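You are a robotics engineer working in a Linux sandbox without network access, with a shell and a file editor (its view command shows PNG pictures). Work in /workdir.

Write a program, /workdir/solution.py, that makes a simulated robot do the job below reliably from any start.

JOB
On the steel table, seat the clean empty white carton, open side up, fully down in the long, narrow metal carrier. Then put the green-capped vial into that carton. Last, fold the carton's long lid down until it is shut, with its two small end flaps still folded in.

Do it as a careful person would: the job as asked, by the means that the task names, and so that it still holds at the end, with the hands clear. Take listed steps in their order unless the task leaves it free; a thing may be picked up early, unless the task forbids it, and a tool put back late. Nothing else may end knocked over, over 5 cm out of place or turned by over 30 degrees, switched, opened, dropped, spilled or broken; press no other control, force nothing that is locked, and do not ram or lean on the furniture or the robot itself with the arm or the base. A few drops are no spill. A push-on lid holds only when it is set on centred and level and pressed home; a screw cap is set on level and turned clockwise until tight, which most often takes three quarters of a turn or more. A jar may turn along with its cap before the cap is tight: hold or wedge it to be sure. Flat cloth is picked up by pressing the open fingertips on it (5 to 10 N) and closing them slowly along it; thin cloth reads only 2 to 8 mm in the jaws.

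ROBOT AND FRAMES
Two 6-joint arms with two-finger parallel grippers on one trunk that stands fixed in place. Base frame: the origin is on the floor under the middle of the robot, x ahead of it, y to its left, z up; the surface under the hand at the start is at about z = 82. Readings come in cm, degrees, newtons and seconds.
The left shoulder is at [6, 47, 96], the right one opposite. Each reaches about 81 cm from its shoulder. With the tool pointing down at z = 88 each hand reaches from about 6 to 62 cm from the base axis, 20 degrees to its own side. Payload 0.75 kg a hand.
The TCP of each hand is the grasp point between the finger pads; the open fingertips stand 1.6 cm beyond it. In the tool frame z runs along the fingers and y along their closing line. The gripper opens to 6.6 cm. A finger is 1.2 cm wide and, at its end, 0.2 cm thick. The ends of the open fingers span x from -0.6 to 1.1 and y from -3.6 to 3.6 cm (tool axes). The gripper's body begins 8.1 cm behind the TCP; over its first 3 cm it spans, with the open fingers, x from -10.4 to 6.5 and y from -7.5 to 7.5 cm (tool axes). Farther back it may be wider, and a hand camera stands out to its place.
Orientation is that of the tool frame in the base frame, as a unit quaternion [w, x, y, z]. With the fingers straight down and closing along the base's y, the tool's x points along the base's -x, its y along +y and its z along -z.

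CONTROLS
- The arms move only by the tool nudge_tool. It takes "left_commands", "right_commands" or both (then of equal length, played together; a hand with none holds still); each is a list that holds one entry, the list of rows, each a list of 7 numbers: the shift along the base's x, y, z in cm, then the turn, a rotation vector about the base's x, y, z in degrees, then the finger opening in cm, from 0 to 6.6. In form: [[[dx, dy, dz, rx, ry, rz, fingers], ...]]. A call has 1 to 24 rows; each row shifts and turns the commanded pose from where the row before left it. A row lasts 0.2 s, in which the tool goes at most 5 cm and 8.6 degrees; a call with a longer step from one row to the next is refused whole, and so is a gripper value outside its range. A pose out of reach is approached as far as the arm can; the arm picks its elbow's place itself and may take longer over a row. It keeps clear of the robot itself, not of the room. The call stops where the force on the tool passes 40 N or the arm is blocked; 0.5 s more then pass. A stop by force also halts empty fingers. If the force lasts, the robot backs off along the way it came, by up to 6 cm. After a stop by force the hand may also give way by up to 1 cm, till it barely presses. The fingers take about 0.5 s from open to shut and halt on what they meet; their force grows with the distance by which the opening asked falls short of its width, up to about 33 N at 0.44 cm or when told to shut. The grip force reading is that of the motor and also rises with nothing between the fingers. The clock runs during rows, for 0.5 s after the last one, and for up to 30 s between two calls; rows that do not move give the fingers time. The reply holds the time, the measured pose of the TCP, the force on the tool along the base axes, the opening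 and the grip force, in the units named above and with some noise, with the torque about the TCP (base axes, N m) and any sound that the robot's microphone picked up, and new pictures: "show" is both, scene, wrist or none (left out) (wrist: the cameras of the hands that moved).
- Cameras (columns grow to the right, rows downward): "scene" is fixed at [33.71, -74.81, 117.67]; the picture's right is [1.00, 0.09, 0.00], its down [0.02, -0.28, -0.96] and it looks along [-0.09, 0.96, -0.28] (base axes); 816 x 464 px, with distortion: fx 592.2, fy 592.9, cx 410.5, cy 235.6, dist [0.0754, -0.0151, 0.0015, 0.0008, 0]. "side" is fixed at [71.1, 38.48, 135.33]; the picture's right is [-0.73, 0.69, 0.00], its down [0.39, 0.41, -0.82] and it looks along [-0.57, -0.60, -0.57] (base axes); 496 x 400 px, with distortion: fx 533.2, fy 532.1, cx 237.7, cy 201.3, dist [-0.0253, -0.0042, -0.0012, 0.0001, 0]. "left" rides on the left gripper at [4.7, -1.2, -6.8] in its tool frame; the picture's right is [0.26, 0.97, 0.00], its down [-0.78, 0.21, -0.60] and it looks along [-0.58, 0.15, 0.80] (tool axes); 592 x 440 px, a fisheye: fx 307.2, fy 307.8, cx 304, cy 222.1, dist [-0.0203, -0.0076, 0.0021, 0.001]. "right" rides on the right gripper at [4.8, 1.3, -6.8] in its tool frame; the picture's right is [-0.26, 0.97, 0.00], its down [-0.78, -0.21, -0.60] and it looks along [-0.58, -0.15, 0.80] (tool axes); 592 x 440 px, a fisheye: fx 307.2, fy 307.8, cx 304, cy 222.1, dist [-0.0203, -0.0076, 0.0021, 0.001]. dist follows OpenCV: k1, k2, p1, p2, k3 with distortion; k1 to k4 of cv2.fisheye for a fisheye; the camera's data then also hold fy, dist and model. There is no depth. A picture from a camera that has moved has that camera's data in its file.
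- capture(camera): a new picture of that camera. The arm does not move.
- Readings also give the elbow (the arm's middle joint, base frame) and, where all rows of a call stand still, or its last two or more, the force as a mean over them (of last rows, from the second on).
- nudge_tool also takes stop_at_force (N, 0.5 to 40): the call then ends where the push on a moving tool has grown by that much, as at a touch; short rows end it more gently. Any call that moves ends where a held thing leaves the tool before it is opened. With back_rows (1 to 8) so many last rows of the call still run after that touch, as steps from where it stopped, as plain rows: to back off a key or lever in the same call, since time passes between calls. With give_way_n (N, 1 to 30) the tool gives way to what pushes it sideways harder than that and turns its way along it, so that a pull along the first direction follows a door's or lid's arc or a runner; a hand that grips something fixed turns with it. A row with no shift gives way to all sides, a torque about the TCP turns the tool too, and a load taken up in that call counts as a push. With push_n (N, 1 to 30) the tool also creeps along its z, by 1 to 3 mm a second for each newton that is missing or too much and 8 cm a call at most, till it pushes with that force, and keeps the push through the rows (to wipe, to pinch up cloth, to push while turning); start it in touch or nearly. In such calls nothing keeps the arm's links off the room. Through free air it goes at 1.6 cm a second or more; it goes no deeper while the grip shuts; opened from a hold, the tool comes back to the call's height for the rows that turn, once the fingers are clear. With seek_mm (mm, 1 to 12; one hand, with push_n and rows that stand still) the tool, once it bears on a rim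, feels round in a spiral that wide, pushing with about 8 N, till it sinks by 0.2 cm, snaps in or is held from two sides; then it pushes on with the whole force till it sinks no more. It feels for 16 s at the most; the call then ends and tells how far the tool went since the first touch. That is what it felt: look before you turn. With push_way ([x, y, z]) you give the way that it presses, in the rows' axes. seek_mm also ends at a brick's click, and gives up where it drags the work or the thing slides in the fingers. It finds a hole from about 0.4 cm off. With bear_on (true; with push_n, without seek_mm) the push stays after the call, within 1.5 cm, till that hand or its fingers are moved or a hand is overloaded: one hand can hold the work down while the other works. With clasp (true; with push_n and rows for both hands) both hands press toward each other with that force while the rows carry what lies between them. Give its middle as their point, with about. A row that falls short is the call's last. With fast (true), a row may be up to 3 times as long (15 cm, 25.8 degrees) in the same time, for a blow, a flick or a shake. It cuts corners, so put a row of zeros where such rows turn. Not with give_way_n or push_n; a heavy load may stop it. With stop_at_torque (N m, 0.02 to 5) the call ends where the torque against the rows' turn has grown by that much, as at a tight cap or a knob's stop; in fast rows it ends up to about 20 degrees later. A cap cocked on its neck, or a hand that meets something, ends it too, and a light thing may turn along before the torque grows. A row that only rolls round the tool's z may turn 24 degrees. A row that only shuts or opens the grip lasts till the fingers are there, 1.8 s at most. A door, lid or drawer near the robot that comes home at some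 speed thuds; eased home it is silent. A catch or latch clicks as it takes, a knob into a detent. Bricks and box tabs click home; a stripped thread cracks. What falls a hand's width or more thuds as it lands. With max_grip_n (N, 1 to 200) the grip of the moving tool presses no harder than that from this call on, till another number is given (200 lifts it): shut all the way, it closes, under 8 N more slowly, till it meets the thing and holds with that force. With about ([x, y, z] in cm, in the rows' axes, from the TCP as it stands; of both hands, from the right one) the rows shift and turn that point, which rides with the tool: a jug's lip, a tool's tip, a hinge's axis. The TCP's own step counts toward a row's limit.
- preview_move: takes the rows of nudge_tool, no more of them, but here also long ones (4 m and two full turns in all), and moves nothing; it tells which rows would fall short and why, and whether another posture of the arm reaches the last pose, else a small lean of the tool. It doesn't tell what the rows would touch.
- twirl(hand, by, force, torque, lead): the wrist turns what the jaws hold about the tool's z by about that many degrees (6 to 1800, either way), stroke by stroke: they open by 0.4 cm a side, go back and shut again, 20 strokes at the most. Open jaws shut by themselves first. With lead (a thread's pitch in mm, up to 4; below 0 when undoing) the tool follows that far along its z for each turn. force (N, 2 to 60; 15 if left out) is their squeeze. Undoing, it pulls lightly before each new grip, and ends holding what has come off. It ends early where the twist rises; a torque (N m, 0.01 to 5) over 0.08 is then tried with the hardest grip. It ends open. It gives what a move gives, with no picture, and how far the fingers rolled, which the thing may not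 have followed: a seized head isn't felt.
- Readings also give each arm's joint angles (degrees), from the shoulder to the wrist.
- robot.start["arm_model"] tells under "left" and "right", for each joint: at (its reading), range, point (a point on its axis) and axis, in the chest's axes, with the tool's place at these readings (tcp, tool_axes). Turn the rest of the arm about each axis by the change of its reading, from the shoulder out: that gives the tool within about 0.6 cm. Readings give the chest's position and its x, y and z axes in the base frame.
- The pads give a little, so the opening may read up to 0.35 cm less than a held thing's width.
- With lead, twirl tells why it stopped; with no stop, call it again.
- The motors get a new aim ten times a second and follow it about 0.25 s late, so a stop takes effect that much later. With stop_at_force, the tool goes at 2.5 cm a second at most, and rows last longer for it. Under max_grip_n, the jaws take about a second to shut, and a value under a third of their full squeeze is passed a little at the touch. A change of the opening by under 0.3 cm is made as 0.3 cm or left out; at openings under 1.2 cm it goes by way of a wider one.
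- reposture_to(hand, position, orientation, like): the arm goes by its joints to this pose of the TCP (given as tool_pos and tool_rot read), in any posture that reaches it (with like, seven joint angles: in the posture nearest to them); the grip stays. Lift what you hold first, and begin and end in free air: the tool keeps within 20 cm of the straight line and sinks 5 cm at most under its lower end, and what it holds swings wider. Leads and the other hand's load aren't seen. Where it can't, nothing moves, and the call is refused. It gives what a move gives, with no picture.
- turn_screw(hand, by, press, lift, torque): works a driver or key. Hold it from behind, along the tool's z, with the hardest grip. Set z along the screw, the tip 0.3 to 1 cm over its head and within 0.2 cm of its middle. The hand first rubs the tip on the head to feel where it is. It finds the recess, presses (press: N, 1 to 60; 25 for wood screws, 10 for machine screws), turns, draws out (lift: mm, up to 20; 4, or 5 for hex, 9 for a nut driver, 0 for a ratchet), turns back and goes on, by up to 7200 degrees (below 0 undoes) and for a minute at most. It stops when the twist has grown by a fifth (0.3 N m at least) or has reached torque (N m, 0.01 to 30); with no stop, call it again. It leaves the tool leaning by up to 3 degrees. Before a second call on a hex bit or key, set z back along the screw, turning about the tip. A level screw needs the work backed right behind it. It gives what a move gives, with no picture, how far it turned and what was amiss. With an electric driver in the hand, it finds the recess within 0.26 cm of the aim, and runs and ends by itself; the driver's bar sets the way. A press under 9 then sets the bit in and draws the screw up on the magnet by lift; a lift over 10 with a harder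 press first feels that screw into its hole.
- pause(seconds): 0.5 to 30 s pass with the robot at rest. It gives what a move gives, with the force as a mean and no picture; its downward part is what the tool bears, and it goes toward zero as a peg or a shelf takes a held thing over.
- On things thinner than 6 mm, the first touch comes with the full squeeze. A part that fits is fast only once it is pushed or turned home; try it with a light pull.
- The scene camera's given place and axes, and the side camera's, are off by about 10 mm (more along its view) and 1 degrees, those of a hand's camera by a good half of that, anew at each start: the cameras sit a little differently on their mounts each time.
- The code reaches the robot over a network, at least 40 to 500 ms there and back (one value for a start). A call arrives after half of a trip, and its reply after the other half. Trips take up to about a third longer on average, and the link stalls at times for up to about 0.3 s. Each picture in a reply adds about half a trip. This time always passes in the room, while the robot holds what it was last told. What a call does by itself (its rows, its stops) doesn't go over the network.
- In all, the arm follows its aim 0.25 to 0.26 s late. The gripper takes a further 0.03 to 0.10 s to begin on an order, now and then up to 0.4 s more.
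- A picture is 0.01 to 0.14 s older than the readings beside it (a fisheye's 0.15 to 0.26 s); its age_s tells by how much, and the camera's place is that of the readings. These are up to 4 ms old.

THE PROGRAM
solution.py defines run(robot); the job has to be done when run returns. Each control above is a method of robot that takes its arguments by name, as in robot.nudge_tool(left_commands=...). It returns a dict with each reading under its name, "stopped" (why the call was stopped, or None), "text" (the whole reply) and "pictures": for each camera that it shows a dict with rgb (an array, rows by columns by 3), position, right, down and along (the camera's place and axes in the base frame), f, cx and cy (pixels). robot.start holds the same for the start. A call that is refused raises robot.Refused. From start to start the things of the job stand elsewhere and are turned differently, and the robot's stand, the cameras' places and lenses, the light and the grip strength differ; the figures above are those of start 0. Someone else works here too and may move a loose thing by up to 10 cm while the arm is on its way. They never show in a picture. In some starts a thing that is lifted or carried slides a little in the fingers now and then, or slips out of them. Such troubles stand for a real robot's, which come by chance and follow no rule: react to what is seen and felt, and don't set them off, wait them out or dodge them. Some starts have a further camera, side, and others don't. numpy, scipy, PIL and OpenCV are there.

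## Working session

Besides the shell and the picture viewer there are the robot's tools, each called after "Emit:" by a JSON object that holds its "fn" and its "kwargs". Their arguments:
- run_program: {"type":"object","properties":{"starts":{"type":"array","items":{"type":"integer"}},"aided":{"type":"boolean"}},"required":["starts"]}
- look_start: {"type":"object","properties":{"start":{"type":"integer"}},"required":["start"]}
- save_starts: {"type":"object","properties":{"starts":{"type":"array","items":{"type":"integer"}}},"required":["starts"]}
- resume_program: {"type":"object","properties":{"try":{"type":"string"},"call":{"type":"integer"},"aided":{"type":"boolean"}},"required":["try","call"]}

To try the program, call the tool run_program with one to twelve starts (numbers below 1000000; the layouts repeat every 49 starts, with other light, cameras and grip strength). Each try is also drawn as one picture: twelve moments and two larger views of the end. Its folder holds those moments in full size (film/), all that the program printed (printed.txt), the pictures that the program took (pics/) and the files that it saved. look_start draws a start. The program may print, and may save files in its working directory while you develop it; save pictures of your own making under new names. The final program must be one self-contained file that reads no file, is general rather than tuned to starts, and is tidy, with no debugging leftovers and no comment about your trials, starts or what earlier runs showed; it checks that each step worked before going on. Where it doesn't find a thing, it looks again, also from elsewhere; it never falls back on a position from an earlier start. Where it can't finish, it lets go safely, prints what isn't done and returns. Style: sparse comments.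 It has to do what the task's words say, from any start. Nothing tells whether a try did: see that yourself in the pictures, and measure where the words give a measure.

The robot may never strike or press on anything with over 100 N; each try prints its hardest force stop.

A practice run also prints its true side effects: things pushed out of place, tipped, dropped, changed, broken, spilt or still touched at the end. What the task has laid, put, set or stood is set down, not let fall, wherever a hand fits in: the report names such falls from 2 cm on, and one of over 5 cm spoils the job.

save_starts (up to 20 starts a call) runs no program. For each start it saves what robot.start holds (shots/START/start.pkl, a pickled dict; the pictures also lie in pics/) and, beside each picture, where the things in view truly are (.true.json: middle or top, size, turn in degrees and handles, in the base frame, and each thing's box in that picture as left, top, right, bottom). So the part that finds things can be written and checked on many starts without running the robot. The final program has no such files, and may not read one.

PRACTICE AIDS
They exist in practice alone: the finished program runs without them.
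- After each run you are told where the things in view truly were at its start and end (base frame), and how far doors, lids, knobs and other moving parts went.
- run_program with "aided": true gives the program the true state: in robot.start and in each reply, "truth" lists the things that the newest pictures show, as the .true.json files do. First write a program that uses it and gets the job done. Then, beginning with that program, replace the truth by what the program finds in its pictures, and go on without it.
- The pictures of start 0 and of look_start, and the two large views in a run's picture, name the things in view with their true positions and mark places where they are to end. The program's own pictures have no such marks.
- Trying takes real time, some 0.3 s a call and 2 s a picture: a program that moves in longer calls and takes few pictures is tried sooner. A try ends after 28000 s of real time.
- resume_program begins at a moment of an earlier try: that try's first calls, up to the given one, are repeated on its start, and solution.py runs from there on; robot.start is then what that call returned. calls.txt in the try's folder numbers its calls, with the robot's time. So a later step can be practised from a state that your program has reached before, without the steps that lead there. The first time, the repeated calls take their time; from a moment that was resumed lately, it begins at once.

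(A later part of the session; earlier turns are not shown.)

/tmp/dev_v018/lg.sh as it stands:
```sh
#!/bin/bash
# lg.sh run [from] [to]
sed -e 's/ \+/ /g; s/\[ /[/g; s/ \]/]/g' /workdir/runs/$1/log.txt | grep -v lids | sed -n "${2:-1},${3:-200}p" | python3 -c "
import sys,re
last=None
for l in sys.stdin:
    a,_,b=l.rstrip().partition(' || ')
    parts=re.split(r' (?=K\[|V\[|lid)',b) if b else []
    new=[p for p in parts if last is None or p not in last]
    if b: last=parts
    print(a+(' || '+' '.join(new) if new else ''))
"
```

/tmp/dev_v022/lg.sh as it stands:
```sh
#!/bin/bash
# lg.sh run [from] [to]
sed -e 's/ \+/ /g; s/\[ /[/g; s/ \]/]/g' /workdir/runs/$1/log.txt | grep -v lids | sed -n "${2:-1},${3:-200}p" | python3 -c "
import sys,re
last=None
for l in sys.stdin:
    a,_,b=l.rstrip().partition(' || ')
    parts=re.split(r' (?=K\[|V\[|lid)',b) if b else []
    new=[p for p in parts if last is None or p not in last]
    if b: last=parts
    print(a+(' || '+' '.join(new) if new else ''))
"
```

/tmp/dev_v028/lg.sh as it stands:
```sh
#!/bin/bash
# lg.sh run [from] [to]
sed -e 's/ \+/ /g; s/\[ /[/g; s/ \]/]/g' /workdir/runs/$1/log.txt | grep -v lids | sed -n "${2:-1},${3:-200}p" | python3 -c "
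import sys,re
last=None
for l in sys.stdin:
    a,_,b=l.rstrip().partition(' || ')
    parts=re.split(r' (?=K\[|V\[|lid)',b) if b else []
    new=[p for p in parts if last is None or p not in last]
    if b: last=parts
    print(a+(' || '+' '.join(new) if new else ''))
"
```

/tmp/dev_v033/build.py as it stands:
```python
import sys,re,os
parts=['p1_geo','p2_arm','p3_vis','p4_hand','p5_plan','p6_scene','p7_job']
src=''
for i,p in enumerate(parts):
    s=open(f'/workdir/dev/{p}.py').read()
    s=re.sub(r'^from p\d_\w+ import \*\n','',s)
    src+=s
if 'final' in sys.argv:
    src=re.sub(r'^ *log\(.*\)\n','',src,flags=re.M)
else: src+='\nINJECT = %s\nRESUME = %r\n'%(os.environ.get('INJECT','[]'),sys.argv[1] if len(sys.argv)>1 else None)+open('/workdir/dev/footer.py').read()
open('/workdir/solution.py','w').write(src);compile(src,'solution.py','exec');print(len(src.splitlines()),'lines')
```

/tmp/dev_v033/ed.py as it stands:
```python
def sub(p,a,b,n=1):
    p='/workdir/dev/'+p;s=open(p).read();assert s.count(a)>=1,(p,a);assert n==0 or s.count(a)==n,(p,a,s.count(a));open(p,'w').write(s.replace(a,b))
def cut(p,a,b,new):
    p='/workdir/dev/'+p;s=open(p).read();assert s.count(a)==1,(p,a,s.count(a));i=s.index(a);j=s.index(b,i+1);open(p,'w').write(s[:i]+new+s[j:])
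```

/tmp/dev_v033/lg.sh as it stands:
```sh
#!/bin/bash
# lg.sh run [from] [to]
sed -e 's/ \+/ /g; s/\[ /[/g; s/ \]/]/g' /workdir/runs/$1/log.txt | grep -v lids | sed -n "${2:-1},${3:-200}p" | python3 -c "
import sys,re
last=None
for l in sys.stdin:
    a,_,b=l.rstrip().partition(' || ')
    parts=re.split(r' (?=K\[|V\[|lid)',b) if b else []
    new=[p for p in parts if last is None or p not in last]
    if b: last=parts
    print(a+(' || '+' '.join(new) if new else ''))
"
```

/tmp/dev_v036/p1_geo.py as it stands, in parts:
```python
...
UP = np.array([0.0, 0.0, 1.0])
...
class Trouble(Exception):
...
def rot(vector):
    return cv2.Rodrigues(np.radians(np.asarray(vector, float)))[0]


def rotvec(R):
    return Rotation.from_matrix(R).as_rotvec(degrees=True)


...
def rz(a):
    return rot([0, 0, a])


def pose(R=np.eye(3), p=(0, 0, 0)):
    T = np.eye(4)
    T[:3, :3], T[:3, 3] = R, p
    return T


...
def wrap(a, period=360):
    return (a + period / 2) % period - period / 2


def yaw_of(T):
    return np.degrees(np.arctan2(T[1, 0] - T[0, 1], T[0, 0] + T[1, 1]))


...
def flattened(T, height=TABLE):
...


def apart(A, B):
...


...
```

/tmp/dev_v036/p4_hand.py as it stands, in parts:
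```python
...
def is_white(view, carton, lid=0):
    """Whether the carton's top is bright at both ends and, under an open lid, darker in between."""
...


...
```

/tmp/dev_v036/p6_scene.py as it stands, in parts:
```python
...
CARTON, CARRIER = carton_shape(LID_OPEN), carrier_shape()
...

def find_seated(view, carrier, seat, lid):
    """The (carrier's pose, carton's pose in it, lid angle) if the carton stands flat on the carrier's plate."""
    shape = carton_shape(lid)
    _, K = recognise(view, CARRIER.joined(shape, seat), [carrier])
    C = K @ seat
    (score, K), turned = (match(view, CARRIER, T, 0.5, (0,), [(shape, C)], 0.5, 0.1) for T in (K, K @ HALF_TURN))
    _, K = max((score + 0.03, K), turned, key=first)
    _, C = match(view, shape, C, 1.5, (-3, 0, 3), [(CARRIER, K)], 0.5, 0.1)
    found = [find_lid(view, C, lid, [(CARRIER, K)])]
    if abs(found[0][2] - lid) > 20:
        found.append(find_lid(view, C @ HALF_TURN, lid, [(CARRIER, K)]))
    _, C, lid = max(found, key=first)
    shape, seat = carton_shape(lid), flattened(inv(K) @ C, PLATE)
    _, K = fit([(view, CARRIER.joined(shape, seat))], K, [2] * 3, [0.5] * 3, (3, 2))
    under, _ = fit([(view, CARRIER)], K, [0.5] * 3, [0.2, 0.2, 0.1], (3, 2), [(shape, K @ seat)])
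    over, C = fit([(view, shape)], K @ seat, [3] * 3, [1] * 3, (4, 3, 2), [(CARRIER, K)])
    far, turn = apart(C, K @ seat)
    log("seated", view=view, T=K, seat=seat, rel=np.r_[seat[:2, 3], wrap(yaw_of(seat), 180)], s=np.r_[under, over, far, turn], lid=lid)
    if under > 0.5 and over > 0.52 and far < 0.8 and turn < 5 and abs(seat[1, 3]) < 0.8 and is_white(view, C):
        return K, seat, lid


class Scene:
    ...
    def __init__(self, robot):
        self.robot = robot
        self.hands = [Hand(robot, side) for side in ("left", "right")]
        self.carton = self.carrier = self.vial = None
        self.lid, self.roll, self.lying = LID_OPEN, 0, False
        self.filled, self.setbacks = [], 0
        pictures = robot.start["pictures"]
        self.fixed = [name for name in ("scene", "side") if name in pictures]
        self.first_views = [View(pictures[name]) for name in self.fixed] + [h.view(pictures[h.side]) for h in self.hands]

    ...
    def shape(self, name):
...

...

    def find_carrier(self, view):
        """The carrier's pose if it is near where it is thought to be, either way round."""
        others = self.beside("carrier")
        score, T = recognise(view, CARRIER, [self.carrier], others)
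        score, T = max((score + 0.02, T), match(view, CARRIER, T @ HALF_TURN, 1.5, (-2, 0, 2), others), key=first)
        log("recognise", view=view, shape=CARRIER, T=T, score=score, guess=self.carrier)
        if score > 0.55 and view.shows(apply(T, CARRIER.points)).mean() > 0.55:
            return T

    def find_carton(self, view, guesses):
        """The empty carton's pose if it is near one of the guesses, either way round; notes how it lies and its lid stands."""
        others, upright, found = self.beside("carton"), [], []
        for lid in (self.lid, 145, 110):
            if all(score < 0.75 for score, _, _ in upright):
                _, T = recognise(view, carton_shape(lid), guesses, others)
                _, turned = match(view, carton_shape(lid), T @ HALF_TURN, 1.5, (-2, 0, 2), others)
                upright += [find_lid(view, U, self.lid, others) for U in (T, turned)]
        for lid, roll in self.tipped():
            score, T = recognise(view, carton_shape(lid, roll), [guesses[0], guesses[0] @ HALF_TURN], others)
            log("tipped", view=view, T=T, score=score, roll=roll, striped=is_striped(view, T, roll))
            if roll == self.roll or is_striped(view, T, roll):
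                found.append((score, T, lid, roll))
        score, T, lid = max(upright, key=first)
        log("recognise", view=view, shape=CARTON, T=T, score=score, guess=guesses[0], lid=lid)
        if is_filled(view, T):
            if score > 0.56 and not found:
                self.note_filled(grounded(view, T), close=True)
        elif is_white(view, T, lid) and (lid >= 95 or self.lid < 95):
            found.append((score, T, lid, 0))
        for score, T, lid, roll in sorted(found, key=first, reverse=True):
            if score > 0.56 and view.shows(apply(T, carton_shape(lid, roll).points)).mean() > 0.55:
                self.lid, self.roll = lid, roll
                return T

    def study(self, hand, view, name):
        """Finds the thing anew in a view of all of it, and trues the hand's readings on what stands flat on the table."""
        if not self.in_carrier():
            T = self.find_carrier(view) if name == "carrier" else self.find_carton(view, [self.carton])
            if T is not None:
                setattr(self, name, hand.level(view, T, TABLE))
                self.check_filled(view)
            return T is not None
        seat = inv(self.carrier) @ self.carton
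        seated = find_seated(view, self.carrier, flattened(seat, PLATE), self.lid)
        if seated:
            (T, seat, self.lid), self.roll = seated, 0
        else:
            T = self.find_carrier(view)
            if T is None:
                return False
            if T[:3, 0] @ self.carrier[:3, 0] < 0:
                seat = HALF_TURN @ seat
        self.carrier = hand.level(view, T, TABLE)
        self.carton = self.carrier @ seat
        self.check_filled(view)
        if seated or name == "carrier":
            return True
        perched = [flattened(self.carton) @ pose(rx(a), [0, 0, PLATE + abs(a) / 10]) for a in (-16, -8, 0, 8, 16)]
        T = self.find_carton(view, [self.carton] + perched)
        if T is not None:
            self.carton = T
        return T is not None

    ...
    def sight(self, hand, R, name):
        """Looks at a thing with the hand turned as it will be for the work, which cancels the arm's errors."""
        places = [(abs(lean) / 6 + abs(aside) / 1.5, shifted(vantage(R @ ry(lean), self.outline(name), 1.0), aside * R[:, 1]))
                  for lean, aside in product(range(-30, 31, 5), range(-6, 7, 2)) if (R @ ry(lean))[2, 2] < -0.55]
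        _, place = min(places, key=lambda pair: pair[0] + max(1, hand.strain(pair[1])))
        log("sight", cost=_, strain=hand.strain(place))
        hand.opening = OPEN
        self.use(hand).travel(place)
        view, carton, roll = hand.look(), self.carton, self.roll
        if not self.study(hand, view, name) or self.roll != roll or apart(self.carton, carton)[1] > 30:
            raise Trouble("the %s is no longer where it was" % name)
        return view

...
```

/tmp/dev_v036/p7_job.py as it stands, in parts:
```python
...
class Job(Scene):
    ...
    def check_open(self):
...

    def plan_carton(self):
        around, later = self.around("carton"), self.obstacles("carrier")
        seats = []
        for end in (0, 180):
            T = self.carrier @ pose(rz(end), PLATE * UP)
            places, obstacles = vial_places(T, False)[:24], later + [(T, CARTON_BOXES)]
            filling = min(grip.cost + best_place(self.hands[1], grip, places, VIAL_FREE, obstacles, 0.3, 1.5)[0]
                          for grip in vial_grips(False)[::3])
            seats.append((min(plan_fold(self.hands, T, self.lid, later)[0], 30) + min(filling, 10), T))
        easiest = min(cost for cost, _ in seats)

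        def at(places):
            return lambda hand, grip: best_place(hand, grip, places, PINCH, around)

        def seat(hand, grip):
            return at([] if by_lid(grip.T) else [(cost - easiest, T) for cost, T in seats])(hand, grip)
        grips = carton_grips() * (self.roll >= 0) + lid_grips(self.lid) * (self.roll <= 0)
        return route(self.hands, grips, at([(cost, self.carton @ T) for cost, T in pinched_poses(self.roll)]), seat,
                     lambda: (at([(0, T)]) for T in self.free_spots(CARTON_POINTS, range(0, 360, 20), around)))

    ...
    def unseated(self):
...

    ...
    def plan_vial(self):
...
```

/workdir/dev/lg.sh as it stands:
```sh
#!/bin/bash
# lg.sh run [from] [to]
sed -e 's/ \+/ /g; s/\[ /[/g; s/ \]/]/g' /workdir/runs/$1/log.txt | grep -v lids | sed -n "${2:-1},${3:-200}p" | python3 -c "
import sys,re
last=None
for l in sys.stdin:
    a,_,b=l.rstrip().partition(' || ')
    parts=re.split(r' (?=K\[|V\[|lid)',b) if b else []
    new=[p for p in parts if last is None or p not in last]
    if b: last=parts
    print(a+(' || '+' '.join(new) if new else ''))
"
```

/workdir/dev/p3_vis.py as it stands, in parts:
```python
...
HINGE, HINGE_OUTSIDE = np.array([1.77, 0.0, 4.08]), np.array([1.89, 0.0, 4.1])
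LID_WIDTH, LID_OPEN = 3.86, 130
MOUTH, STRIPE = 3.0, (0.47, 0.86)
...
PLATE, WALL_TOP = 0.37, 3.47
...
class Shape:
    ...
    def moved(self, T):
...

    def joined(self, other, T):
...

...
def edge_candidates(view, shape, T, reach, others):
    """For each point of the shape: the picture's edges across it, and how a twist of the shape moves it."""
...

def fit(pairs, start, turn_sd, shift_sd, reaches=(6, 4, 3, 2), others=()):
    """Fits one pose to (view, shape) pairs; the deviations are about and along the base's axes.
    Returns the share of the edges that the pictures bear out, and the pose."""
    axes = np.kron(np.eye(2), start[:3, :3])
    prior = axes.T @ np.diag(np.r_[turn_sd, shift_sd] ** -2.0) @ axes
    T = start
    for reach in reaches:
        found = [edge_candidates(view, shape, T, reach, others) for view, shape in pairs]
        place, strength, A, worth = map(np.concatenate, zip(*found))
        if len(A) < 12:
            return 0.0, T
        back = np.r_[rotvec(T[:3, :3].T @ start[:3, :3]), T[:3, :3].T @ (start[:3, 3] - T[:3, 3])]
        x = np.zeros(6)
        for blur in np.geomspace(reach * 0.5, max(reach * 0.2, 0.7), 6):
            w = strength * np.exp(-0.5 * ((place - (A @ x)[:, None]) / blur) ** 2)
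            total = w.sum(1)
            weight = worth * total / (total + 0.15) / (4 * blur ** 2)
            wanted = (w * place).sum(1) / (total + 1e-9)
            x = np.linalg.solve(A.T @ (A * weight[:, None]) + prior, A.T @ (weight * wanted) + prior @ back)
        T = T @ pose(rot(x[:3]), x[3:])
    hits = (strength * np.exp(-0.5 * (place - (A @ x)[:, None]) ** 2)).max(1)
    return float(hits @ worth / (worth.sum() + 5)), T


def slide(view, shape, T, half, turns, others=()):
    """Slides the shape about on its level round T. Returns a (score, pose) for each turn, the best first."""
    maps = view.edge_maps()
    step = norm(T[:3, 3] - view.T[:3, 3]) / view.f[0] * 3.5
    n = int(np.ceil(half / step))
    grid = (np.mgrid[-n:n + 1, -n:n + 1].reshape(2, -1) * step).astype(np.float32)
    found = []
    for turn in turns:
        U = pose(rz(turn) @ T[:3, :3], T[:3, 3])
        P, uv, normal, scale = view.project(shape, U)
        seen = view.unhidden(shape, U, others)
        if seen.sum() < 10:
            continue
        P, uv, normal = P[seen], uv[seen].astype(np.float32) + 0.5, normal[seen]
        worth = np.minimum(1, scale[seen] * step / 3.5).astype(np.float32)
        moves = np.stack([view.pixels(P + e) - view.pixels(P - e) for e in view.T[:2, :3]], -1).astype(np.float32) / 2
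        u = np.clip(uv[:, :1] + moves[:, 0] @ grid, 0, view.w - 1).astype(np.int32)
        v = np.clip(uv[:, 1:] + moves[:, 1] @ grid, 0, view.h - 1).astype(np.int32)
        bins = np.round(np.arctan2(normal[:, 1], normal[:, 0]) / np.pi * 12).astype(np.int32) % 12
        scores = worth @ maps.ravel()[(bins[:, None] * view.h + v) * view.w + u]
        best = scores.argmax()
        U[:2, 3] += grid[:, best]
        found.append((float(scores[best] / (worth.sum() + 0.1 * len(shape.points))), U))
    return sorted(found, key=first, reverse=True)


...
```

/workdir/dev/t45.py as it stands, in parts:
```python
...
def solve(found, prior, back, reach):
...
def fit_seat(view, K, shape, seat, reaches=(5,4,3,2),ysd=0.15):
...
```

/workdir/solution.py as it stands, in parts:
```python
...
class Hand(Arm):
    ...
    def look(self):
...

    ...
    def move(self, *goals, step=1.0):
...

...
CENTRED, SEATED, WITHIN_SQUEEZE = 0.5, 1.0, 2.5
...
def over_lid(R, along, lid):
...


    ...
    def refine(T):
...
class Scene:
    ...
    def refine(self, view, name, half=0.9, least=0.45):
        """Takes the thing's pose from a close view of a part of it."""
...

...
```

View /workdir/view/a.png

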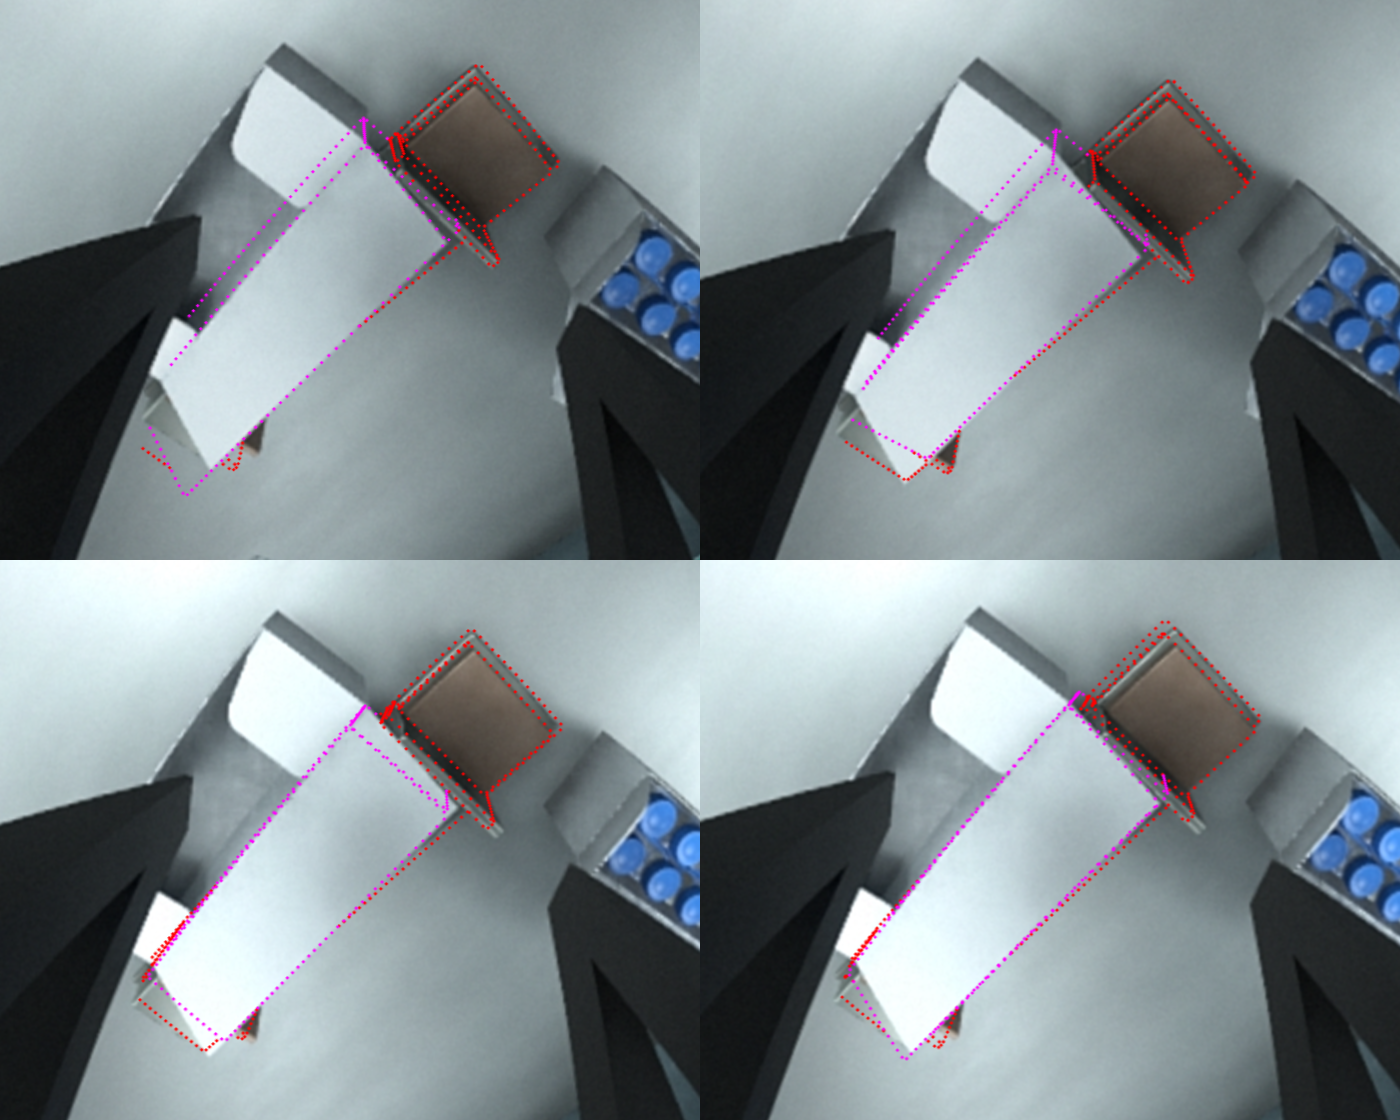

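```bash
cd /workdir/dev && python - <<'E'
from ed import *
cut('p3_vis.py','def fit(pairs,','def slide(','''def best_step(found, prior, back, reach):
    """The share of the edges that the pictures bear out, and the step that lays the points on them."""
    place, strength, A, worth = map(np.concatenate, zip(*found))
    x = np.zeros(len(back))
    if len(A) < 12:
        return 0.0, x
    for blur in np.geomspace(reach * 0.5, max(reach * 0.2, 0.7), 6):
        w = strength * np.exp(-0.5 * ((place - (A @ x)[:, None]) / blur) ** 2)
        total = w.sum(1)
        weight = worth * total / (total + 0.15) / (4 * blur ** 2)
        wanted = (w * place).sum(1) / (total + 1e-9)
        x = np.linalg.solve(A.T @ (A * weight[:, None]) + prior, A.T @ (weight * wanted) + prior @ back)
    hits = (strength * np.exp(-0.5 * (place - (A @ x)[:, None]) ** 2)).max(1)
    return float(hits @ worth / (worth.sum() + 5)), x


def fit(pairs, start, turn_sd, shift_sd, reaches=(6, 4, 3, 2), others=()):
    """The (score, pose) that suits all the (view, shape) pairs; the deviations are about and along the base's axes."""
    axes = np.kron(np.eye(2), start[:3, :3])
    prior = axes.T @ np.diag(np.r_[turn_sd, shift_sd] ** -2.0) @ axes
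    T = start
    for reach in reaches:
        found = [edge_candidates(view, shape, T, reach, others) for view, shape in pairs]
        back = np.r_[rotvec(T[:3, :3].T @ start[:3, :3]), T[:3, :3].T @ (start[:3, 3] - T[:3, 3])]
        score, x = best_step(found, prior, back, reach)
        T = T @ pose(rot(x[:3]), x[3:])
    return score, T


''')
sub('p6_scene.py','def find_seated(','''def fit_seat(view, carrier, shape, seat):
    """Fits the carrier's pose and the carton's place on its plate together. Returns the score and both."""
    prior = np.diag(np.array([2, 2, 2, 0.5, 0.5, 0.5, 3, 0.5, 0.15]) ** -2.0)
    for reach in (5, 4, 3, 2):
        carton, found = shape.moved(seat), []
        for part, other in ((CARRIER, carton), (carton, CARRIER)):
            place, strength, A, worth = edge_candidates(view, part, carrier, reach, [(other, carrier)])
            found.append((place, strength, np.c_[A, A[:, 2:5] * (part is carton)], worth))
        score, x = best_step(found, prior, np.r_[np.zeros(8), -seat[1, 3]], reach)
        carrier, seat = carrier @ pose(rot(x[:3]), x[3:6]), pose(rz(x[6]), [*x[7:], 0]) @ seat
    return score, carrier, seat


def find_seated(''')
sub('p6_scene.py','''    _, K = fit([(view, CARRIER.joined(shape, seat))], K, [2] * 3, [0.5] * 3, (3, 2))
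''','''    centred = pose(rz(180 * (seat[0, 0] < 0)), PLATE * UP)
    _, K, seat = max((fit_seat(view, K, shape, T) for T in (seat, centred)), key=first)
''')
sub('p6_scene.py','''        self.lid, self.roll, self.lying = LID_OPEN, 0, False
''','''        self.lid, self.roll, self.folded, self.lying = LID_OPEN, 0, False, False
''')
sub('p6_scene.py','is_white(view, T, lid) and (lid >= 95 or self.lid < 95):','is_white(view, T, lid) and self.may_stand_at(lid):')
sub('p6_scene.py','''    def find_carrier(self, view):''','''    def may_stand_at(self, lid):
        return self.folded or lid >= LID_CLEAR

    def find_carrier(self, view):''')
sub('p6_scene.py','''        if seated:
            (T, seat, self.lid), self.roll = seated, 0
''','''        seated = seated and self.may_stand_at(seated[2]) and seated
        if seated:
            (T, seat, self.lid), self.roll = seated, 0
''')
sub('p3_vis.py','LID_WIDTH, LID_OPEN = 3.86, 130','LID_WIDTH, LID_OPEN, LID_CLEAR = 3.86, 130, 95')
E
grep -n "95" p6_scene.py p7_job.py; grep -n "no longer\|self.lid = 0\|check_open" -A1 p6_scene.py p7_job.py; grep -n "def study" -A32 p6_scene.py
```

```text
p7_job.py:142:        if self.lid < 95:
p6_scene.py:305:            raise Trouble("the %s is no longer where it was" % name)
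p6_scene.py-306-        return view
--
p6_scene.py:313:            raise Trouble("the %s is no longer where it was" % name)
p6_scene.py-314-        setattr(self, name, T)
--
p7_job.py:141:    def check_open(self):
p7_job.py-142-        if self.lid < 95:
--
p7_job.py:208:        self.check_open()
p7_job.py-209-        leg, direct = self.plan_carton()
--
p7_job.py:257:                raise Trouble("the vial is no longer where it was")
p7_job.py-258-        G = self.vial @ grip
--
p7_job.py:287:        self.check_open()
p7_job.py-288-        leg, direct = self.plan_vial()
--
p7_job.py:350:        self.lid = 0
p7_job.py-351-        hand.move(raised(hand.T, 3))
240:    def study(self, hand, view, name):
241-        """Finds the thing anew in a view of all of it, and trues the hand's readings on what stands flat on the table."""
242-        if not self.in_carrier():
243-            T = self.find_carrier(view) if name == "carrier" else self.find_carton(view, [self.carton])
244-            if T is not None:
245-                setattr(self, name, hand.level(view, T, TABLE))
246-                self.check_filled(view)
247-            return T is not None
248-        seat = inv(self.carrier) @ self.carton
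249-        seated = find_seated(view, self.carrier, flattened(seat, PLATE), self.lid)
250-        seated = seated and self.may_stand_at(seated[2]) and seated
251-        if seated:
252-            (T, seat, self.lid), self.roll = seated, 0
253-        else:
254-            T = self.find_carrier(view)
255-            if T is None:
256-                return False
257-            if T[:3, 0] @ self.carrier[:3, 0] < 0:
258-                seat = HALF_TURN @ seat
259-        self.carrier = hand.level(view, T, TABLE)
260-        self.carton = self.carrier @ seat
261-        self.check_filled(view)
262-        if seated or name == "carrier":
263-            return True
264-        perched = [flattened(self.carton) @ pose(rx(a), [0, 0, PLATE + abs(a) / 10]) for a in (-16, -8, 0, 8, 16)]
265-        T = self.find_carton(view, [self.carton] + perched)
266-        if T is not None:
267-            self.carton = T
268-        return T is not None
269-
270-    def outline(self, name):
271-        """The points that a view of the thing has to hold."""
272-        names = ("carrier", "carton") if self.in_carrier() else (name,)
```

```bash
cd /workdir/dev && python - <<'E'
from ed import *
sub('p6_scene.py','''        seated = find_seated(view, self.carrier, flattened(seat, PLATE), self.lid)
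        seated = seated and self.may_stand_at(seated[2]) and seated
        if seated:
            (T, seat, self.lid), self.roll = seated, 0
''','''        found = find_seated(view, self.carrier, flattened(seat, PLATE), self.lid)
        seated = found is not None and self.may_stand_at(found[2])
        if seated:
            (T, seat, self.lid), self.roll = found, 0
''')
sub('p6_scene.py','''    def may_stand_at(self, lid):
''','''    def may_stand_at(self, lid):
        """An open lid that overhangs something looks like a shut one, so a low lid counts only once it was worked on."""
''')
sub('p6_scene.py','the %s is no longer where it was',"the %s isn't seen where it was",2)
sub('p7_job.py','the vial is no longer where it was',"the vial isn't seen where it was")
sub('p6_scene.py','''        if not self.study(hand, view, name) or self.roll != roll or apart(self.carton, carton)[1] > 30:
''','''        found = self.study(hand, view, name) and self.roll == roll
        if not found or abs(wrap(yaw_of(self.carton) - yaw_of(carton), 360 if self.lid else 180)) > 30:
''')
cut('p7_job.py','    def check_open(self):','    def plan_carton','')
sub('p7_job.py','''        self.check_open()
        leg, direct = self.plan_carton()''','''        if self.lid < LID_CLEAR:
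            raise Trouble("the lid is in the way of the fingers")
        leg, direct = self.plan_carton()''')
sub('p7_job.py','''        self.check_open()
        leg, direct = self.plan_vial()''','''        leg, direct = self.plan_vial()''')
E
grep -n "def fold_lid" -A26 p7_job.py; sed -n 295,308p p6_scene.py
```

```text
353:    def fold_lid(self):
354-        askew = self.lid == 0 and abs(self.middle_line(END) - self.middle_line(0)) > 0.25
355-        spot = askew * max(-END, END, key=lambda end: abs(self.middle_line(end)))
356-        _, hand, R, along = plan_fold(self.hands, self.carton, self.lid, self.obstacles("carrier"), spot)
357-        if hand is None:
358-            raise Trouble("the lid is out of reach")
359-        self.sight(hand, self.carton[:3, :3] @ R, "carton")
360-        error, middle = self.seat_error(), self.middle_line(along) + LID_SHOVE * (self.lid > 0)
361-        if self.unseated():
362-            return
363-        hand.move(self.carton @ over_lid(R, along, self.lid))
364-        self.refine(hand.look(), "carton")
365-        if self.lid > 100 or error > CENTRED:
366-            self.squeeze(hand, R, along, middle)
367-            self.squeezes += 1
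368-        if self.lid > 0:
369-            self.push_lid(hand, R, along)
370-        hand.withdraw()
371-        self.sight(hand, self.carton[:3, :3] @ R, "carton")
372-        log("shut", lid=self.lid, error=self.seat_error())
373-
374-    # -- the order of things
375-
376-    def undone(self):
377-        """The steps that are left, each with what it is for."""
378-        steps = [(not self.sure, self.survey, "finding the carton and the carrier"),
379-                 (self.unseated(), self.seat_carton, "seating the carton in the carrier"),

    def sight(self, hand, R, name):
        """Looks at a thing with the hand turned as it will be for the work, which cancels the arm's errors."""
        places = [(abs(lean) / 6 + abs(aside) / 1.5, shifted(vantage(R @ ry(lean), self.outline(name), 1.0), aside * R[:, 1]))
                  for lean, aside in product(range(-30, 31, 5), range(-6, 7, 2)) if (R @ ry(lean))[2, 2] < -0.55]
        _, place = min(places, key=lambda pair: pair[0] + max(1, hand.strain(pair[1])))
        log("sight", cost=_, strain=hand.strain(place))
        hand.opening = OPEN
        self.use(hand).travel(place)
        view, carton, roll = hand.look(), self.carton, self.roll
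        found = self.study(hand, view, name) and self.roll == roll
        if not found or abs(wrap(yaw_of(self.carton) - yaw_of(carton), 360 if self.lid else 180)) > 30:
            raise Trouble("the %s isn't seen where it was" % name)
        return view
```

```bash
cd /workdir/dev && python - <<'E'
from ed import *
sub('p7_job.py','''        if self.unseated():
            return
        hand.move(self.carton @ over_lid(R, along, self.lid))
        self.refine(hand.look(), "carton")
''','''        if self.unseated() or (self.lid == 0 and error <= CENTRED):
            return
        hand.move(self.carton @ over_lid(R, along, self.lid))
        self.refine(hand.look(), "carton")
        self.folded = True
''')
E
export OMP_NUM_THREADS=1 OPENBLAS_NUM_THREADS=1; python t45.py old; cd .. && python dev/build.py && python -m py_compile solution.py && python -m pyflakes solution.py 2>/dev/null | head
```

```text
024_start113 147 [ 1.   -0.02 -0.3  -0.33  5.   45.26 -2.44  0.76  0.8   0.19  2.51]
026_start164 228 [ 1.    0.1  -0.37 -0.45  5.   49.33 -1.33  0.74  0.78  0.16  1.34]
026_start26 211 [ 1.   -0.04 -0.02  0.42  5.   40.58 -1.63  0.73  0.81  0.37  3.14]
027_start30 252 [ 1.    0.26 -0.18 -1.28  0.   45.28  1.1   0.64  0.61  0.24  1.87]
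038_start894033 165 [ 1.    0.25  0.03 -1.75  0.   51.71  0.61  0.62  0.87  0.24  3.14]
036_start138239 161_left [ 1.   -0.03  0.09 -1.03  5.   38.68 -2.25  0.68  0.77  0.14  1.98]
037_start894033 197_left [ 1.    0.3  -0.1   1.11  0.   51.52 -0.17  0.57  0.83  0.08  1.14]
old ok 156/156 lid0 152 | x 0.03+-0.07 max 0.30 | y -0.00+-0.13 max 0.64 | yaw +-0.50 max 1.8 | err>.3: 3 | under 0.767 over 0.852
1992 lines
```

Emit:
{"fn": "run_program", "kwargs": {"starts": [673242,138239,355227,894033], "aided": true}}

```text
start 673242: the program ran to its end; ended at 254 s after 171 calls; force stops 0; side effects: none; picture: runs/041_start673242/film.png
truly, at the start (base frame, cm): empty carton middle [42.1, 6.4, 84.0], turned -174.0 degrees; carton carrier top [60.3, 2.7, 82.4], turned 32.0 degrees; green-capped vial middle [42.1, -18.8, 83.7], turned -90.0 degrees; empty carton top [42.1, 6.4, 82.2], turned -174.0 degrees; carton lid middle [39.0, 6.1, 87.6], turned to 130.3 degrees (shut 0.0, open 165.0); flip-off cap middle [42.1, -18.8, 85.6], turned -90.0 degrees; rear dust flap middle [42.5, 1.9, 86.1], turned to -0.0 degrees (shut 0.0, open 150.0); front dust flap middle [41.6, 10.9, 86.1], turned to -0.0 degrees (shut 0.0, open 150.0); front dust flap middle [57.7, 17.0, 87.3], turned to 112.0 degrees (shut 0.0, open 150.0); tool drawer middle [38.7, -16.8, 70.0], slid to 0.0 (shut 0.0, open 30.0); carton carrier middle [60.3, 2.7, 83.8], turned 32.0 degrees; transparent box middle [65.6, -18.0, 84.7], turned -88.0 degrees; packed vial middle [59.7, 18.0, 84.1], turned 153.0 degrees; packed vial middle [59.9, 16.3, 84.1], turned -75.0 degrees; carton lid middle [64.3, 14.5, 87.7], turned to 125.0 degrees (shut 0.0, open 165.0); packed vial middle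 [61.8, 18.2, 84.1], turned 81.0 degrees
truly, at the end (base frame, cm): empty carton middle [60.2, 2.8, 84.4], turned -149.0 degrees; carton carrier top [60.3, 2.7, 82.4], turned 32.0 degrees; green-capped vial middle [59.1, 4.3, 84.3], turned -90.0 degrees; empty carton top [60.2, 2.8, 82.6], turned -149.0 degrees; carton lid middle [60.2, 2.8, 86.6], turned to -0.0 degrees (shut 0.0, open 165.0); start button middle [55.7, -55.5, 88.2], slid to -0.0 (shut 0.0, open 0.4); front dust flap middle [58.7, 51.1, 87.3], turned to 112.0 degrees (shut 0.0, open 150.0); carton drawer middle [38.7, 26.4, 70.0], slid to 0.0 (shut 0.0, open 30.0); sample box lid middle [63.9, 40.0, 86.8], turned to -0.0 degrees (shut 0.0, open 115.0); stop button middle [55.7, -62.4, 88.2], slid to -0.0 (shut 0.0, open 0.4); front dust flap middle [57.7, 17.0, 87.3], turned to 112.0 degrees (shut 0.0, open 150.0); carton lid middle [65.1, 48.2, 87.7], turned to 125.0 degrees (shut 0.0, open 165.0); lidded sample box middle [64.1, 40.0, 84.3], turned -94.0 degrees; power switch middle [63.7, -55.5, 88.8], turned to 90.0 degrees (shut 0.0, open 90.0); tool drawer middle [38.7, -16.8, 70.0], slid to 0.0 (shut 0.0, open 30.0); packed vial middle [59.7, 18.0, 84.1], turned 153.0 degrees
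truly, parts that move: carton lid turns from 0 (shut) to 165 (open) degrees: 130.3 at the start, 130.3 to 130.3 on the way, 130.3 at the end; rear dust flap turns from 0 (shut) to 150 (open) degrees: -0 at the start, -0 to -0 on the way, -0 at the end; front dust flap turns from 0 (shut) to 150 (open) degrees: -0 at the start, -0 to -0 on the way, -0 at the end; front dust flap turns from 0 (shut) to 150 (open) degrees: 112 at the start, 112 to 112 on the way, 112 at the end; tool drawer slides from 0 (shut) to 300 (open) mm: 0 at the start, 0 to 0 on the way, 0 at the end; carton lid turns from 0 (shut) to 165 (open) degrees: 125 at the start, 125 to 125 on the way, 125 at the end; carton lid turns from 0 (shut) to 165 (open) degrees: 130.3 at the start, 130.3 to 131.1 on the way, 131.1 at the end; front dust flap turns from 0 (shut) to 150 (open) degrees: 112 at the start, 112 to 112 on the way, 112 at the end
The carton is seated, holds the vial and is shut.
final rel [-0.03  0.14  0.35] lid -0.0 vial tilt 0

start 138239: the program ran to its end; ended at 181 s after 142 calls; force stops 0; side effects: none; picture: runs/041_start138239/film.png
truly, at the start (base frame, cm): empty carton middle [28.8, 17.0, 84.0], turned 74.0 degrees; carton carrier top [39.3, 1.2, 82.4], turned 16.0 degrees; green-capped vial middle [29.0, -13.8, 83.7], turned -90.0 degrees; empty carton top [28.8, 17.0, 82.2], turned 74.0 degrees; carton lid middle [29.7, 20.0, 87.6], turned to 130.3 degrees (shut 0.0, open 165.0); flip-off cap middle [29.0, -13.8, 85.6], turned -90.0 degrees; carton carrier middle [39.3, 1.2, 83.8], turned 16.0 degrees; front dust flap middle [33.1, 15.8, 86.1], turned to -0.0 degrees (shut 0.0, open 150.0); rear dust flap middle [24.5, 18.3, 86.1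], turned to -0.0 degrees (shut 0.0, open 150.0); front dust flap middle [44.6, 22.0, 87.3], turned to 112.0 degrees (shut 0.0, open 150.0); sample box lid middle [50.8, 45.0, 86.8], turned to -0.0 degrees (shut 0.0, open 115.0); packed vial middle [46.6, 23.0, 84.1], turned 153.0 degrees; transparent box middle [52.5, -13.0, 84.7], turned -88.0 degrees; packed vial middle [46.8, 21.3, 84.1], turned -75.0 degrees; packed vial middle [48.7, 23.2, 84.1], turned 81.0 degrees; carton lid middle [51.2, 19.5, 87.7], turned to 125.0 degrees (shut 0.0, open 165.0)
truly, at the end (base frame, cm): empty carton middle [39.5, 1.3, 84.4], turned 16.0 degrees; carton carrier top [39.2, 1.5, 82.4], turned 16.0 degrees; green-capped vial middle [39.0, 1.1, 84.3], turned -132.0 degrees; empty carton top [39.5, 1.3, 82.6], turned 16.0 degrees; carton lid middle [39.5, 1.3, 86.6], turned to -0.0 degrees (shut 0.0, open 165.0); front dust flap middle [44.6, 22.0, 87.3], turned to 112.0 degrees (shut 0.0, open 150.0); sample box lid middle [50.8, 45.0, 86.8], turned to -0.0 degrees (shut 0.0, open 115.0); start button middle [50.7, -50.5, 88.2], slid to -0.0 (shut 0.0, open 0.4); front dust flap middle [45.6, 56.1, 87.3], turned to 112.0 degrees (shut 0.0, open 150.0); packed vial middle [46.6, 23.0, 84.1], turned 153.0 degrees; reject tray middle [52.0, -38.5, 84.2], turned -93.0 degrees; lidded sample box middle [51.0, 45.0, 84.3], turned -94.0 degrees; capless vial middle [53.0, -39.8, 84.1], turned -40.0 degrees; packed vial middle [46.8, 21.3, 84.1], turned -75.0 degrees; packed vial middle [48.7, 23.2, 84.1], turned 81.0 degrees; carton lid middle [52.0, 53.2, 87.7], turned to 125.0 degrees (shut 0.0, open 165.0)
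truly, parts that move: carton lid turns from 0 (shut) to 165 (open) degrees: 130.3 at the start, 130.3 to 130.3 on the way, 130.3 at the end; front dust flap turns from 0 (shut) to 150 (open) degrees: -0 at the start, -0 to -0 on the way, -0 at the end; rear dust flap turns from 0 (shut) to 150 (open) degrees: -0 at the start, -0 to -0 on the way, -0 at the end; front dust flap turns from 0 (shut) to 150 (open) degrees: 112 at the start, 112 to 112 on the way, 112 at the end; sample box lid turns from 0 (shut) to 115 (open) degrees: -0 at the start, -0 to -0 on the way, -0 at the end; carton lid turns from 0 (shut) to 165 (open) degrees: 125 at the start, 125 to 125 on the way, 125 at the end; carton lid turns from 0 (shut) to 165 (open) degrees: 130.3 at the start, 130.3 to 131.1 on the way, 131.1 at the end; front dust flap turns from 0 (shut) to 150 (open) degrees: 112 at the start, 112 to 112 on the way, 112 at the end
The carton is seated, holds the vial and is shut.
final rel [ 0.23 -0.27  0.35] lid -0.0 vial tilt 0

start 355227: the program ran to its end; ended at 203 s after 143 calls; force stops 0; side effects: none; picture: runs/041_start355227/film.png
truly, at the start (base frame, cm): empty carton middle [33.1, 10.7, 84.0], turned -41.0 degrees; carton carrier top [44.7, -16.3, 82.4], turned -8.0 degrees; green-capped vial middle [32.9, -23.8, 83.7], turned -90.0 degrees; empty carton top [33.1, 10.7, 82.2], turned -41.0 degrees; carton lid middle [35.4, 8.6, 87.6], turned to 130.3 degrees (shut 0.0, open 165.0); front dust flap middle [30.2, 7.3, 86.1], turned to -0.0 degrees (shut 0.0, open 150.0); rear dust flap middle [36.1, 14.0, 86.1], turned to -0.0 degrees (shut 0.0, open 150.0); flip-off cap middle [32.9, -23.8, 85.6], turned -90.0 degrees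; front dust flap middle [48.5, 12.0, 87.3], turned to 112.0 degrees (shut 0.0, open 150.0); carton carrier middle [44.7, -16.3, 83.8], turned -8.0 degrees; packed vial middle [50.5, 13.0, 84.1], turned 153.0 degrees; packed vial middle [50.7, 11.3, 84.1], turned -75.0 degrees; packed vial middle [52.6, 13.2, 84.1], turned 81.0 degrees; carton lid middle [55.1, 9.5, 87.7], turned to 125.0 degrees (shut 0.0, open 165.0); packed vial middle [52.8, 11.5, 84.1], turned -37.0 degrees; packed vial middle [54.8, 13.3, 84.1], turned 39.0 degrees
truly, at the end (base frame, cm): empty carton middle [44.6, -16.5, 84.4], turned -8.0 degrees; carton carrier top [44.7, -16.5, 82.4], turned -8.0 degrees; green-capped vial middle [44.8, -16.6, 84.3], turned -144.0 degrees; empty carton top [44.6, -16.5, 82.6], turned -8.0 degrees; carton lid middle [44.6, -16.5, 86.6], turned to -0.0 degrees (shut 0.0, open 165.0); front dust flap middle [49.5, 46.1, 87.3], turned to 112.0 degrees (shut 0.0, open 150.0); front dust flap middle [44.0, -20.9, 86.5], turned to -0.0 degrees (shut 0.0, open 150.0); sample box lid middle [54.7, 35.0, 86.8], turned to -0.0 degrees (shut 0.0, open 115.0); carton lid middle [55.9, 43.2, 87.7], turned to 125.0 degrees (shut 0.0, open 165.0); flip-off cap middle [44.8, -16.6, 86.2], turned -144.0 degrees; lidded sample box middle [54.9, 35.0, 84.3], turned -94.0 degrees; carton carrier middle [44.7, -16.5, 83.8], turned -8.0 degrees; oil-stained carton middle [55.9, 46.2, 84.0], turned -90.0 degrees; vial rack middle [55.9, -37.5, 82.9], turned -90.0 degrees; rear dust flap middle [45.2, -12.0, 86.5], turned to -0.0 degrees (shut 0.0, open 150.0); front dust flap middle [48.5, 12.0, 87.3], turned to 112.0 degrees (shut 0.0, open 150.0)
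truly, parts that move: carton lid turns from 0 (shut) to 165 (open) degrees: 130.3 at the start, 130.3 to 130.3 on the way, 130.3 at the end; front dust flap turns from 0 (shut) to 150 (open) degrees: -0 at the start, -0 to -0 on the way, -0 at the end; rear dust flap turns from 0 (shut) to 150 (open) degrees: -0 at the start, -0 to -0 on the way, -0 at the end; front dust flap turns from 0 (shut) to 150 (open) degrees: 112 at the start, 112 to 112 on the way, 112 at the end; carton lid turns from 0 (shut) to 165 (open) degrees: 125 at the start, 125 to 125 on the way, 125 at the end; front dust flap turns from 0 (shut) to 150 (open) degrees: 112 at the start, 112 to 112 on the way, 112 at the end; sample box lid turns from 0 (shut) to 115 (open) degrees: -0 at the start, -0 to -0 on the way, -0 at the end; carton lid turns from 0 (shut) to 165 (open) degrees: 125 at the start, 125 to 125 on the way, 125 at the end
The carton is seated, holds the vial and is shut.
final rel [-0.1  -0.01  0.35] lid -0.0 vial tilt 0

start 894033: the program ran to its end; ended at 263 s after 168 calls; force stops 0; side effects: none; picture: runs/041_start894033/film.png
truly, at the start (base frame, cm): empty carton middle [53.5, 16.4, 84.0], turned -89.0 degrees; carton carrier top [37.4, 8.8, 82.4], turned -141.0 degrees; green-capped vial middle [33.1, -13.8, 83.7], turned -90.0 degrees; empty carton top [53.5, 16.4, 82.2], turned -89.0 degrees; carton lid middle [53.6, 13.3, 87.6], turned to 130.3 degrees (shut 0.0, open 165.0); flip-off cap middle [33.1, -13.8, 85.6], turned -90.0 degrees; carton carrier middle [37.4, 8.8, 83.8], turned -141.0 degrees; front dust flap middle [48.7, 22.0, 87.3], turned to 112.0 degrees (shut 0.0, open 150.0); front dust flap middle [49.0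, 16.3, 86.1], turned to -0.0 degrees (shut 0.0, open 150.0); packed vial middle [50.7, 23.0, 84.1], turned 153.0 degrees; packed vial middle [50.9, 21.3, 84.1], turned -75.0 degrees; carton lid middle [55.3, 19.5, 87.7], turned to 125.0 degrees (shut 0.0, open 165.0); packed vial middle [52.8, 23.2, 84.1], turned 81.0 degrees; packed vial middle [53.0, 21.5, 84.1], turned -37.0 degrees; transparent box middle [56.6, -13.0, 84.7], turned -88.0 degrees; packed vial middle [55.0, 23.3, 84.1], turned 39.0 degrees
truly, at the end (base frame, cm): empty carton middle [37.7, 8.8, 84.4], turned -139.0 degrees; carton carrier top [37.5, 8.8, 82.4], turned -140.0 degrees; green-capped vial middle [38.5, 9.2, 84.3], turned -171.0 degrees; empty carton top [37.7, 8.8, 82.6], turned -139.0 degrees; carton lid middle [37.7, 8.8, 86.6], turned to -0.0 degrees (shut 0.0, open 165.0); front dust flap middle [48.7, 22.0, 87.3], turned to 112.0 degrees (shut 0.0, open 150.0); front dust flap middle [34.7, 12.2, 86.5], turned to -0.0 degrees (shut 0.0, open 150.0); sample box lid middle [54.9, 45.0, 86.8], turned to -0.0 degrees (shut 0.0, open 115.0); start button middle [55.7, -50.5, 88.2], slid to -0.0 (shut 0.0, open 0.4); front dust flap middle [49.7, 56.1, 87.3], turned to 112.0 degrees (shut 0.0, open 150.0); packed vial middle [50.7, 23.0, 84.1], turned 153.0 degrees; reject tray middle [56.1, -38.5, 84.2], turned -93.0 degrees; packed vial middle [50.9, 21.3, 84.1], turned -75.0 degrees; capless vial middle [57.1, -39.8, 84.1], turned -40.0 degrees; flip-off cap middle [38.5, 9.2, 86.2], turned -171.0 degrees; lidded sample box middle [55.1, 45.0, 84.3], turned -94.0 degrees
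truly, parts that move: carton lid turns from 0 (shut) to 165 (open) degrees: 130.3 at the start, 130.3 to 130.3 on the way, 130.3 at the end; front dust flap turns from 0 (shut) to 150 (open) degrees: 112 at the start, 112 to 112 on the way, 112 at the end; front dust flap turns from 0 (shut) to 150 (open) degrees: -0 at the start, -0 to -0 on the way, -0 at the end; carton lid turns from 0 (shut) to 165 (open) degrees: 125 at the start, 125 to 125 on the way, 125 at the end; tool drawer slides from 0 (shut) to 300 (open) mm: 0 at the start, 0 to 0 on the way, 0 at the end; carton lid turns from 0 (shut) to 165 (open) degrees: 130.3 at the start, -0 to 130.3 on the way, -0 at the end; sample box lid turns from 0 (shut) to 115 (open) degrees: -0 at the start, -0 to -0 on the way, -0 at the end; front dust flap turns from 0 (shut) to 150 (open) degrees: 112 at the start, 112 to 112 on the way, 112 at the end
The carton is seated, holds the vial and is shut.
final rel [-0.15  0.13  0.35] lid -0.0 vial tilt 0
```

```bash
cd /workdir && for d in runs/041_*; do echo "== $d"; bash dev/lg.sh $(basename $d) | grep -E "seated|shut|Trouble|heard|final" | cut -c1-170; done; grep -h "INJECT = " runs/028_start40/solution.py runs/03[0-4]_*/solution.py 2>/dev/null | sort | uniq -c; ls runs/028_start40; grep -n "INJECT=" ~/.bash_history 2>/dev/null | tail
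```

```text
== runs/041_start138239
#61 seated [40.1 1.5 81.9] y21 t0.2 rel=[-0.06 -0.1 -0.79] s=[0.64 0.84 0.03 0.28] lid=130
#74 seated [38.9 2.7 82.6] y15 t1.9 rel=[0.06 -0.14 0.36] s=[0.69 0.79 0.01 0.3] lid=130
#102 seated [38.8 2.4 82.1] y15 t0.2 rel=[0.07 -0.12 0.23] s=[0.7 0.82 0.01 0.14] lid=130
#110 seated [39.7 1.5 81.9] y20 t0.8 rel=[0.11 -0.14 0.4] s=[0.74 0.86 0.02 0.06] lid=130
 #134 ['heard: thud']
#139 seated [39.8 1.5 81.1] y19 t5.4 rel=[0.07 -0.27 0.33] s=[0.67 0.58 0.73 1.01] lid=0
#139 shut lid=0 error=0.08
The carton is seated, holds the vial and is shut.
final rel [0.23 -0.27 0.35] lid -0.0 vial tilt 0
== runs/041_start355227
#71 seated [44.8 -16.5 82.] y-8 t0.5 rel=[0.02 0.04 -0.68] s=[0.86 0.86 0.02 0.15] lid=130
#81 seated [45. -16.5 82.] y-9 t0.7 rel=[-0. 0.08 -0.25] s=[0.79 0.87 0.03 0.2] lid=130
#108 seated [44.9 -16.6 82.] y-9 t0.2 rel=[-0.01 0.07 0.04] s=[0.78 0.88 0.01 0.06] lid=130
#113 seated [45.1 -16.8 82.] y-10 t1.4 rel=[-0.05 0.03 0.29] s=[0.8 0.87 0.08 0.51] lid=130
 #135 ['heard: thud']
#140 seated [44.7 -16.7 82.1] y-9 t1.1 rel=[-0.1 0.04 -0.13] s=[0.81 0.91 0.05 0.72] lid=0
#140 shut lid=0 error=0.11
The carton is seated, holds the vial and is shut.
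final rel [-0.1 -0.01 0.35] lid -0.0 vial tilt 0
== runs/041_start673242
#67 seated [60.7 3.1 82.1] y32 t0.6 rel=[-0.31 -0.05 0.09] s=[0.82 0.85 0.37 0.56] lid=130
#106 seated [60.2 2.7 82.1] y31 t0.7 rel=[-0.23 -0.04 0.6] s=[0.78 0.85 0.37 0.8] lid=130
#135 seated [60.4 2.9 81.9] y31 t0.1 rel=[-0.3 -0.07 0.51] s=[0.77 0.84 0.48 0.84] lid=130
#138 seated [60.4 2.9 82.] y31 t0.0 rel=[-0.26 -0.07 0.62] s=[0.76 0.84 0.45 0.96] lid=130
 #163 ['heard: thud']
#168 seated [60.5 2.9 82.1] y32 t0.6 rel=[-0.1 0.1 -1.81] s=[0.82 0.85 0.31 0.37] lid=0
#168 shut lid=0 error=0.19
The carton is seated, holds the vial and is shut.
final rel [-0.03 0.14 0.35] lid -0.0 vial tilt 0
== runs/041_start894033
#88 seated [37.5 8.7 82.] y-144 t0.8 rel=[-0.26 0.08 0.24] s=[0.78 0.8 0.05 0.31] lid=130
#104 seated [37.7 9.2 81.2] y-144 t1.4 rel=[-0.29 0.06 0.06] s=[0.84 0.85 0.02 0.12] lid=130
#134 seated [36.7 9.2 81.4] y-143 t0.4 rel=[-0.46 0.09 -0.18] s=[0.56 0.73 0.02 0.43] lid=130
#139 seated [37.5 9. 83.2] y-144 t1.6 rel=[-0.62 0.09 0.02] s=[0.81 0.84 0.05 0.24] lid=135
 #160 ['heard: thud']
#165 seated [37.5 8.7 82.1] y-144 t0.2 rel=[-0.2 0.12 1.36] s=[0.75 0.88 0.02 0.35] lid=0
#165 shut lid=0 error=0.27
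The carton is seated, holds the vial and is shut.
final rel [-0.15 0.13 0.35] lid -0.0 vial tilt 0
      4 INJECT = [("drop","carton",2,0.75),("move","grasp_vial","vial",(-4,7,0)),("move","refine","carton",(5,-4,20),"self.load is not None"),("move","squeeze","carton",(-4,3,-15))]
      4 INJECT = []
calls.txt
film
film.png
log.txt
pics
printed.txt
records.pkl
solution.py
state_101.pkl
state_114.pkl
state_122.pkl
state_149.pkl
state_18.pkl
state_190.pkl
state_208.pkl
state_246.pkl
state_262.pkl
state_273.pkl
state_46.pkl
state_55.pkl
state_8.pkl
trace.pkl
```

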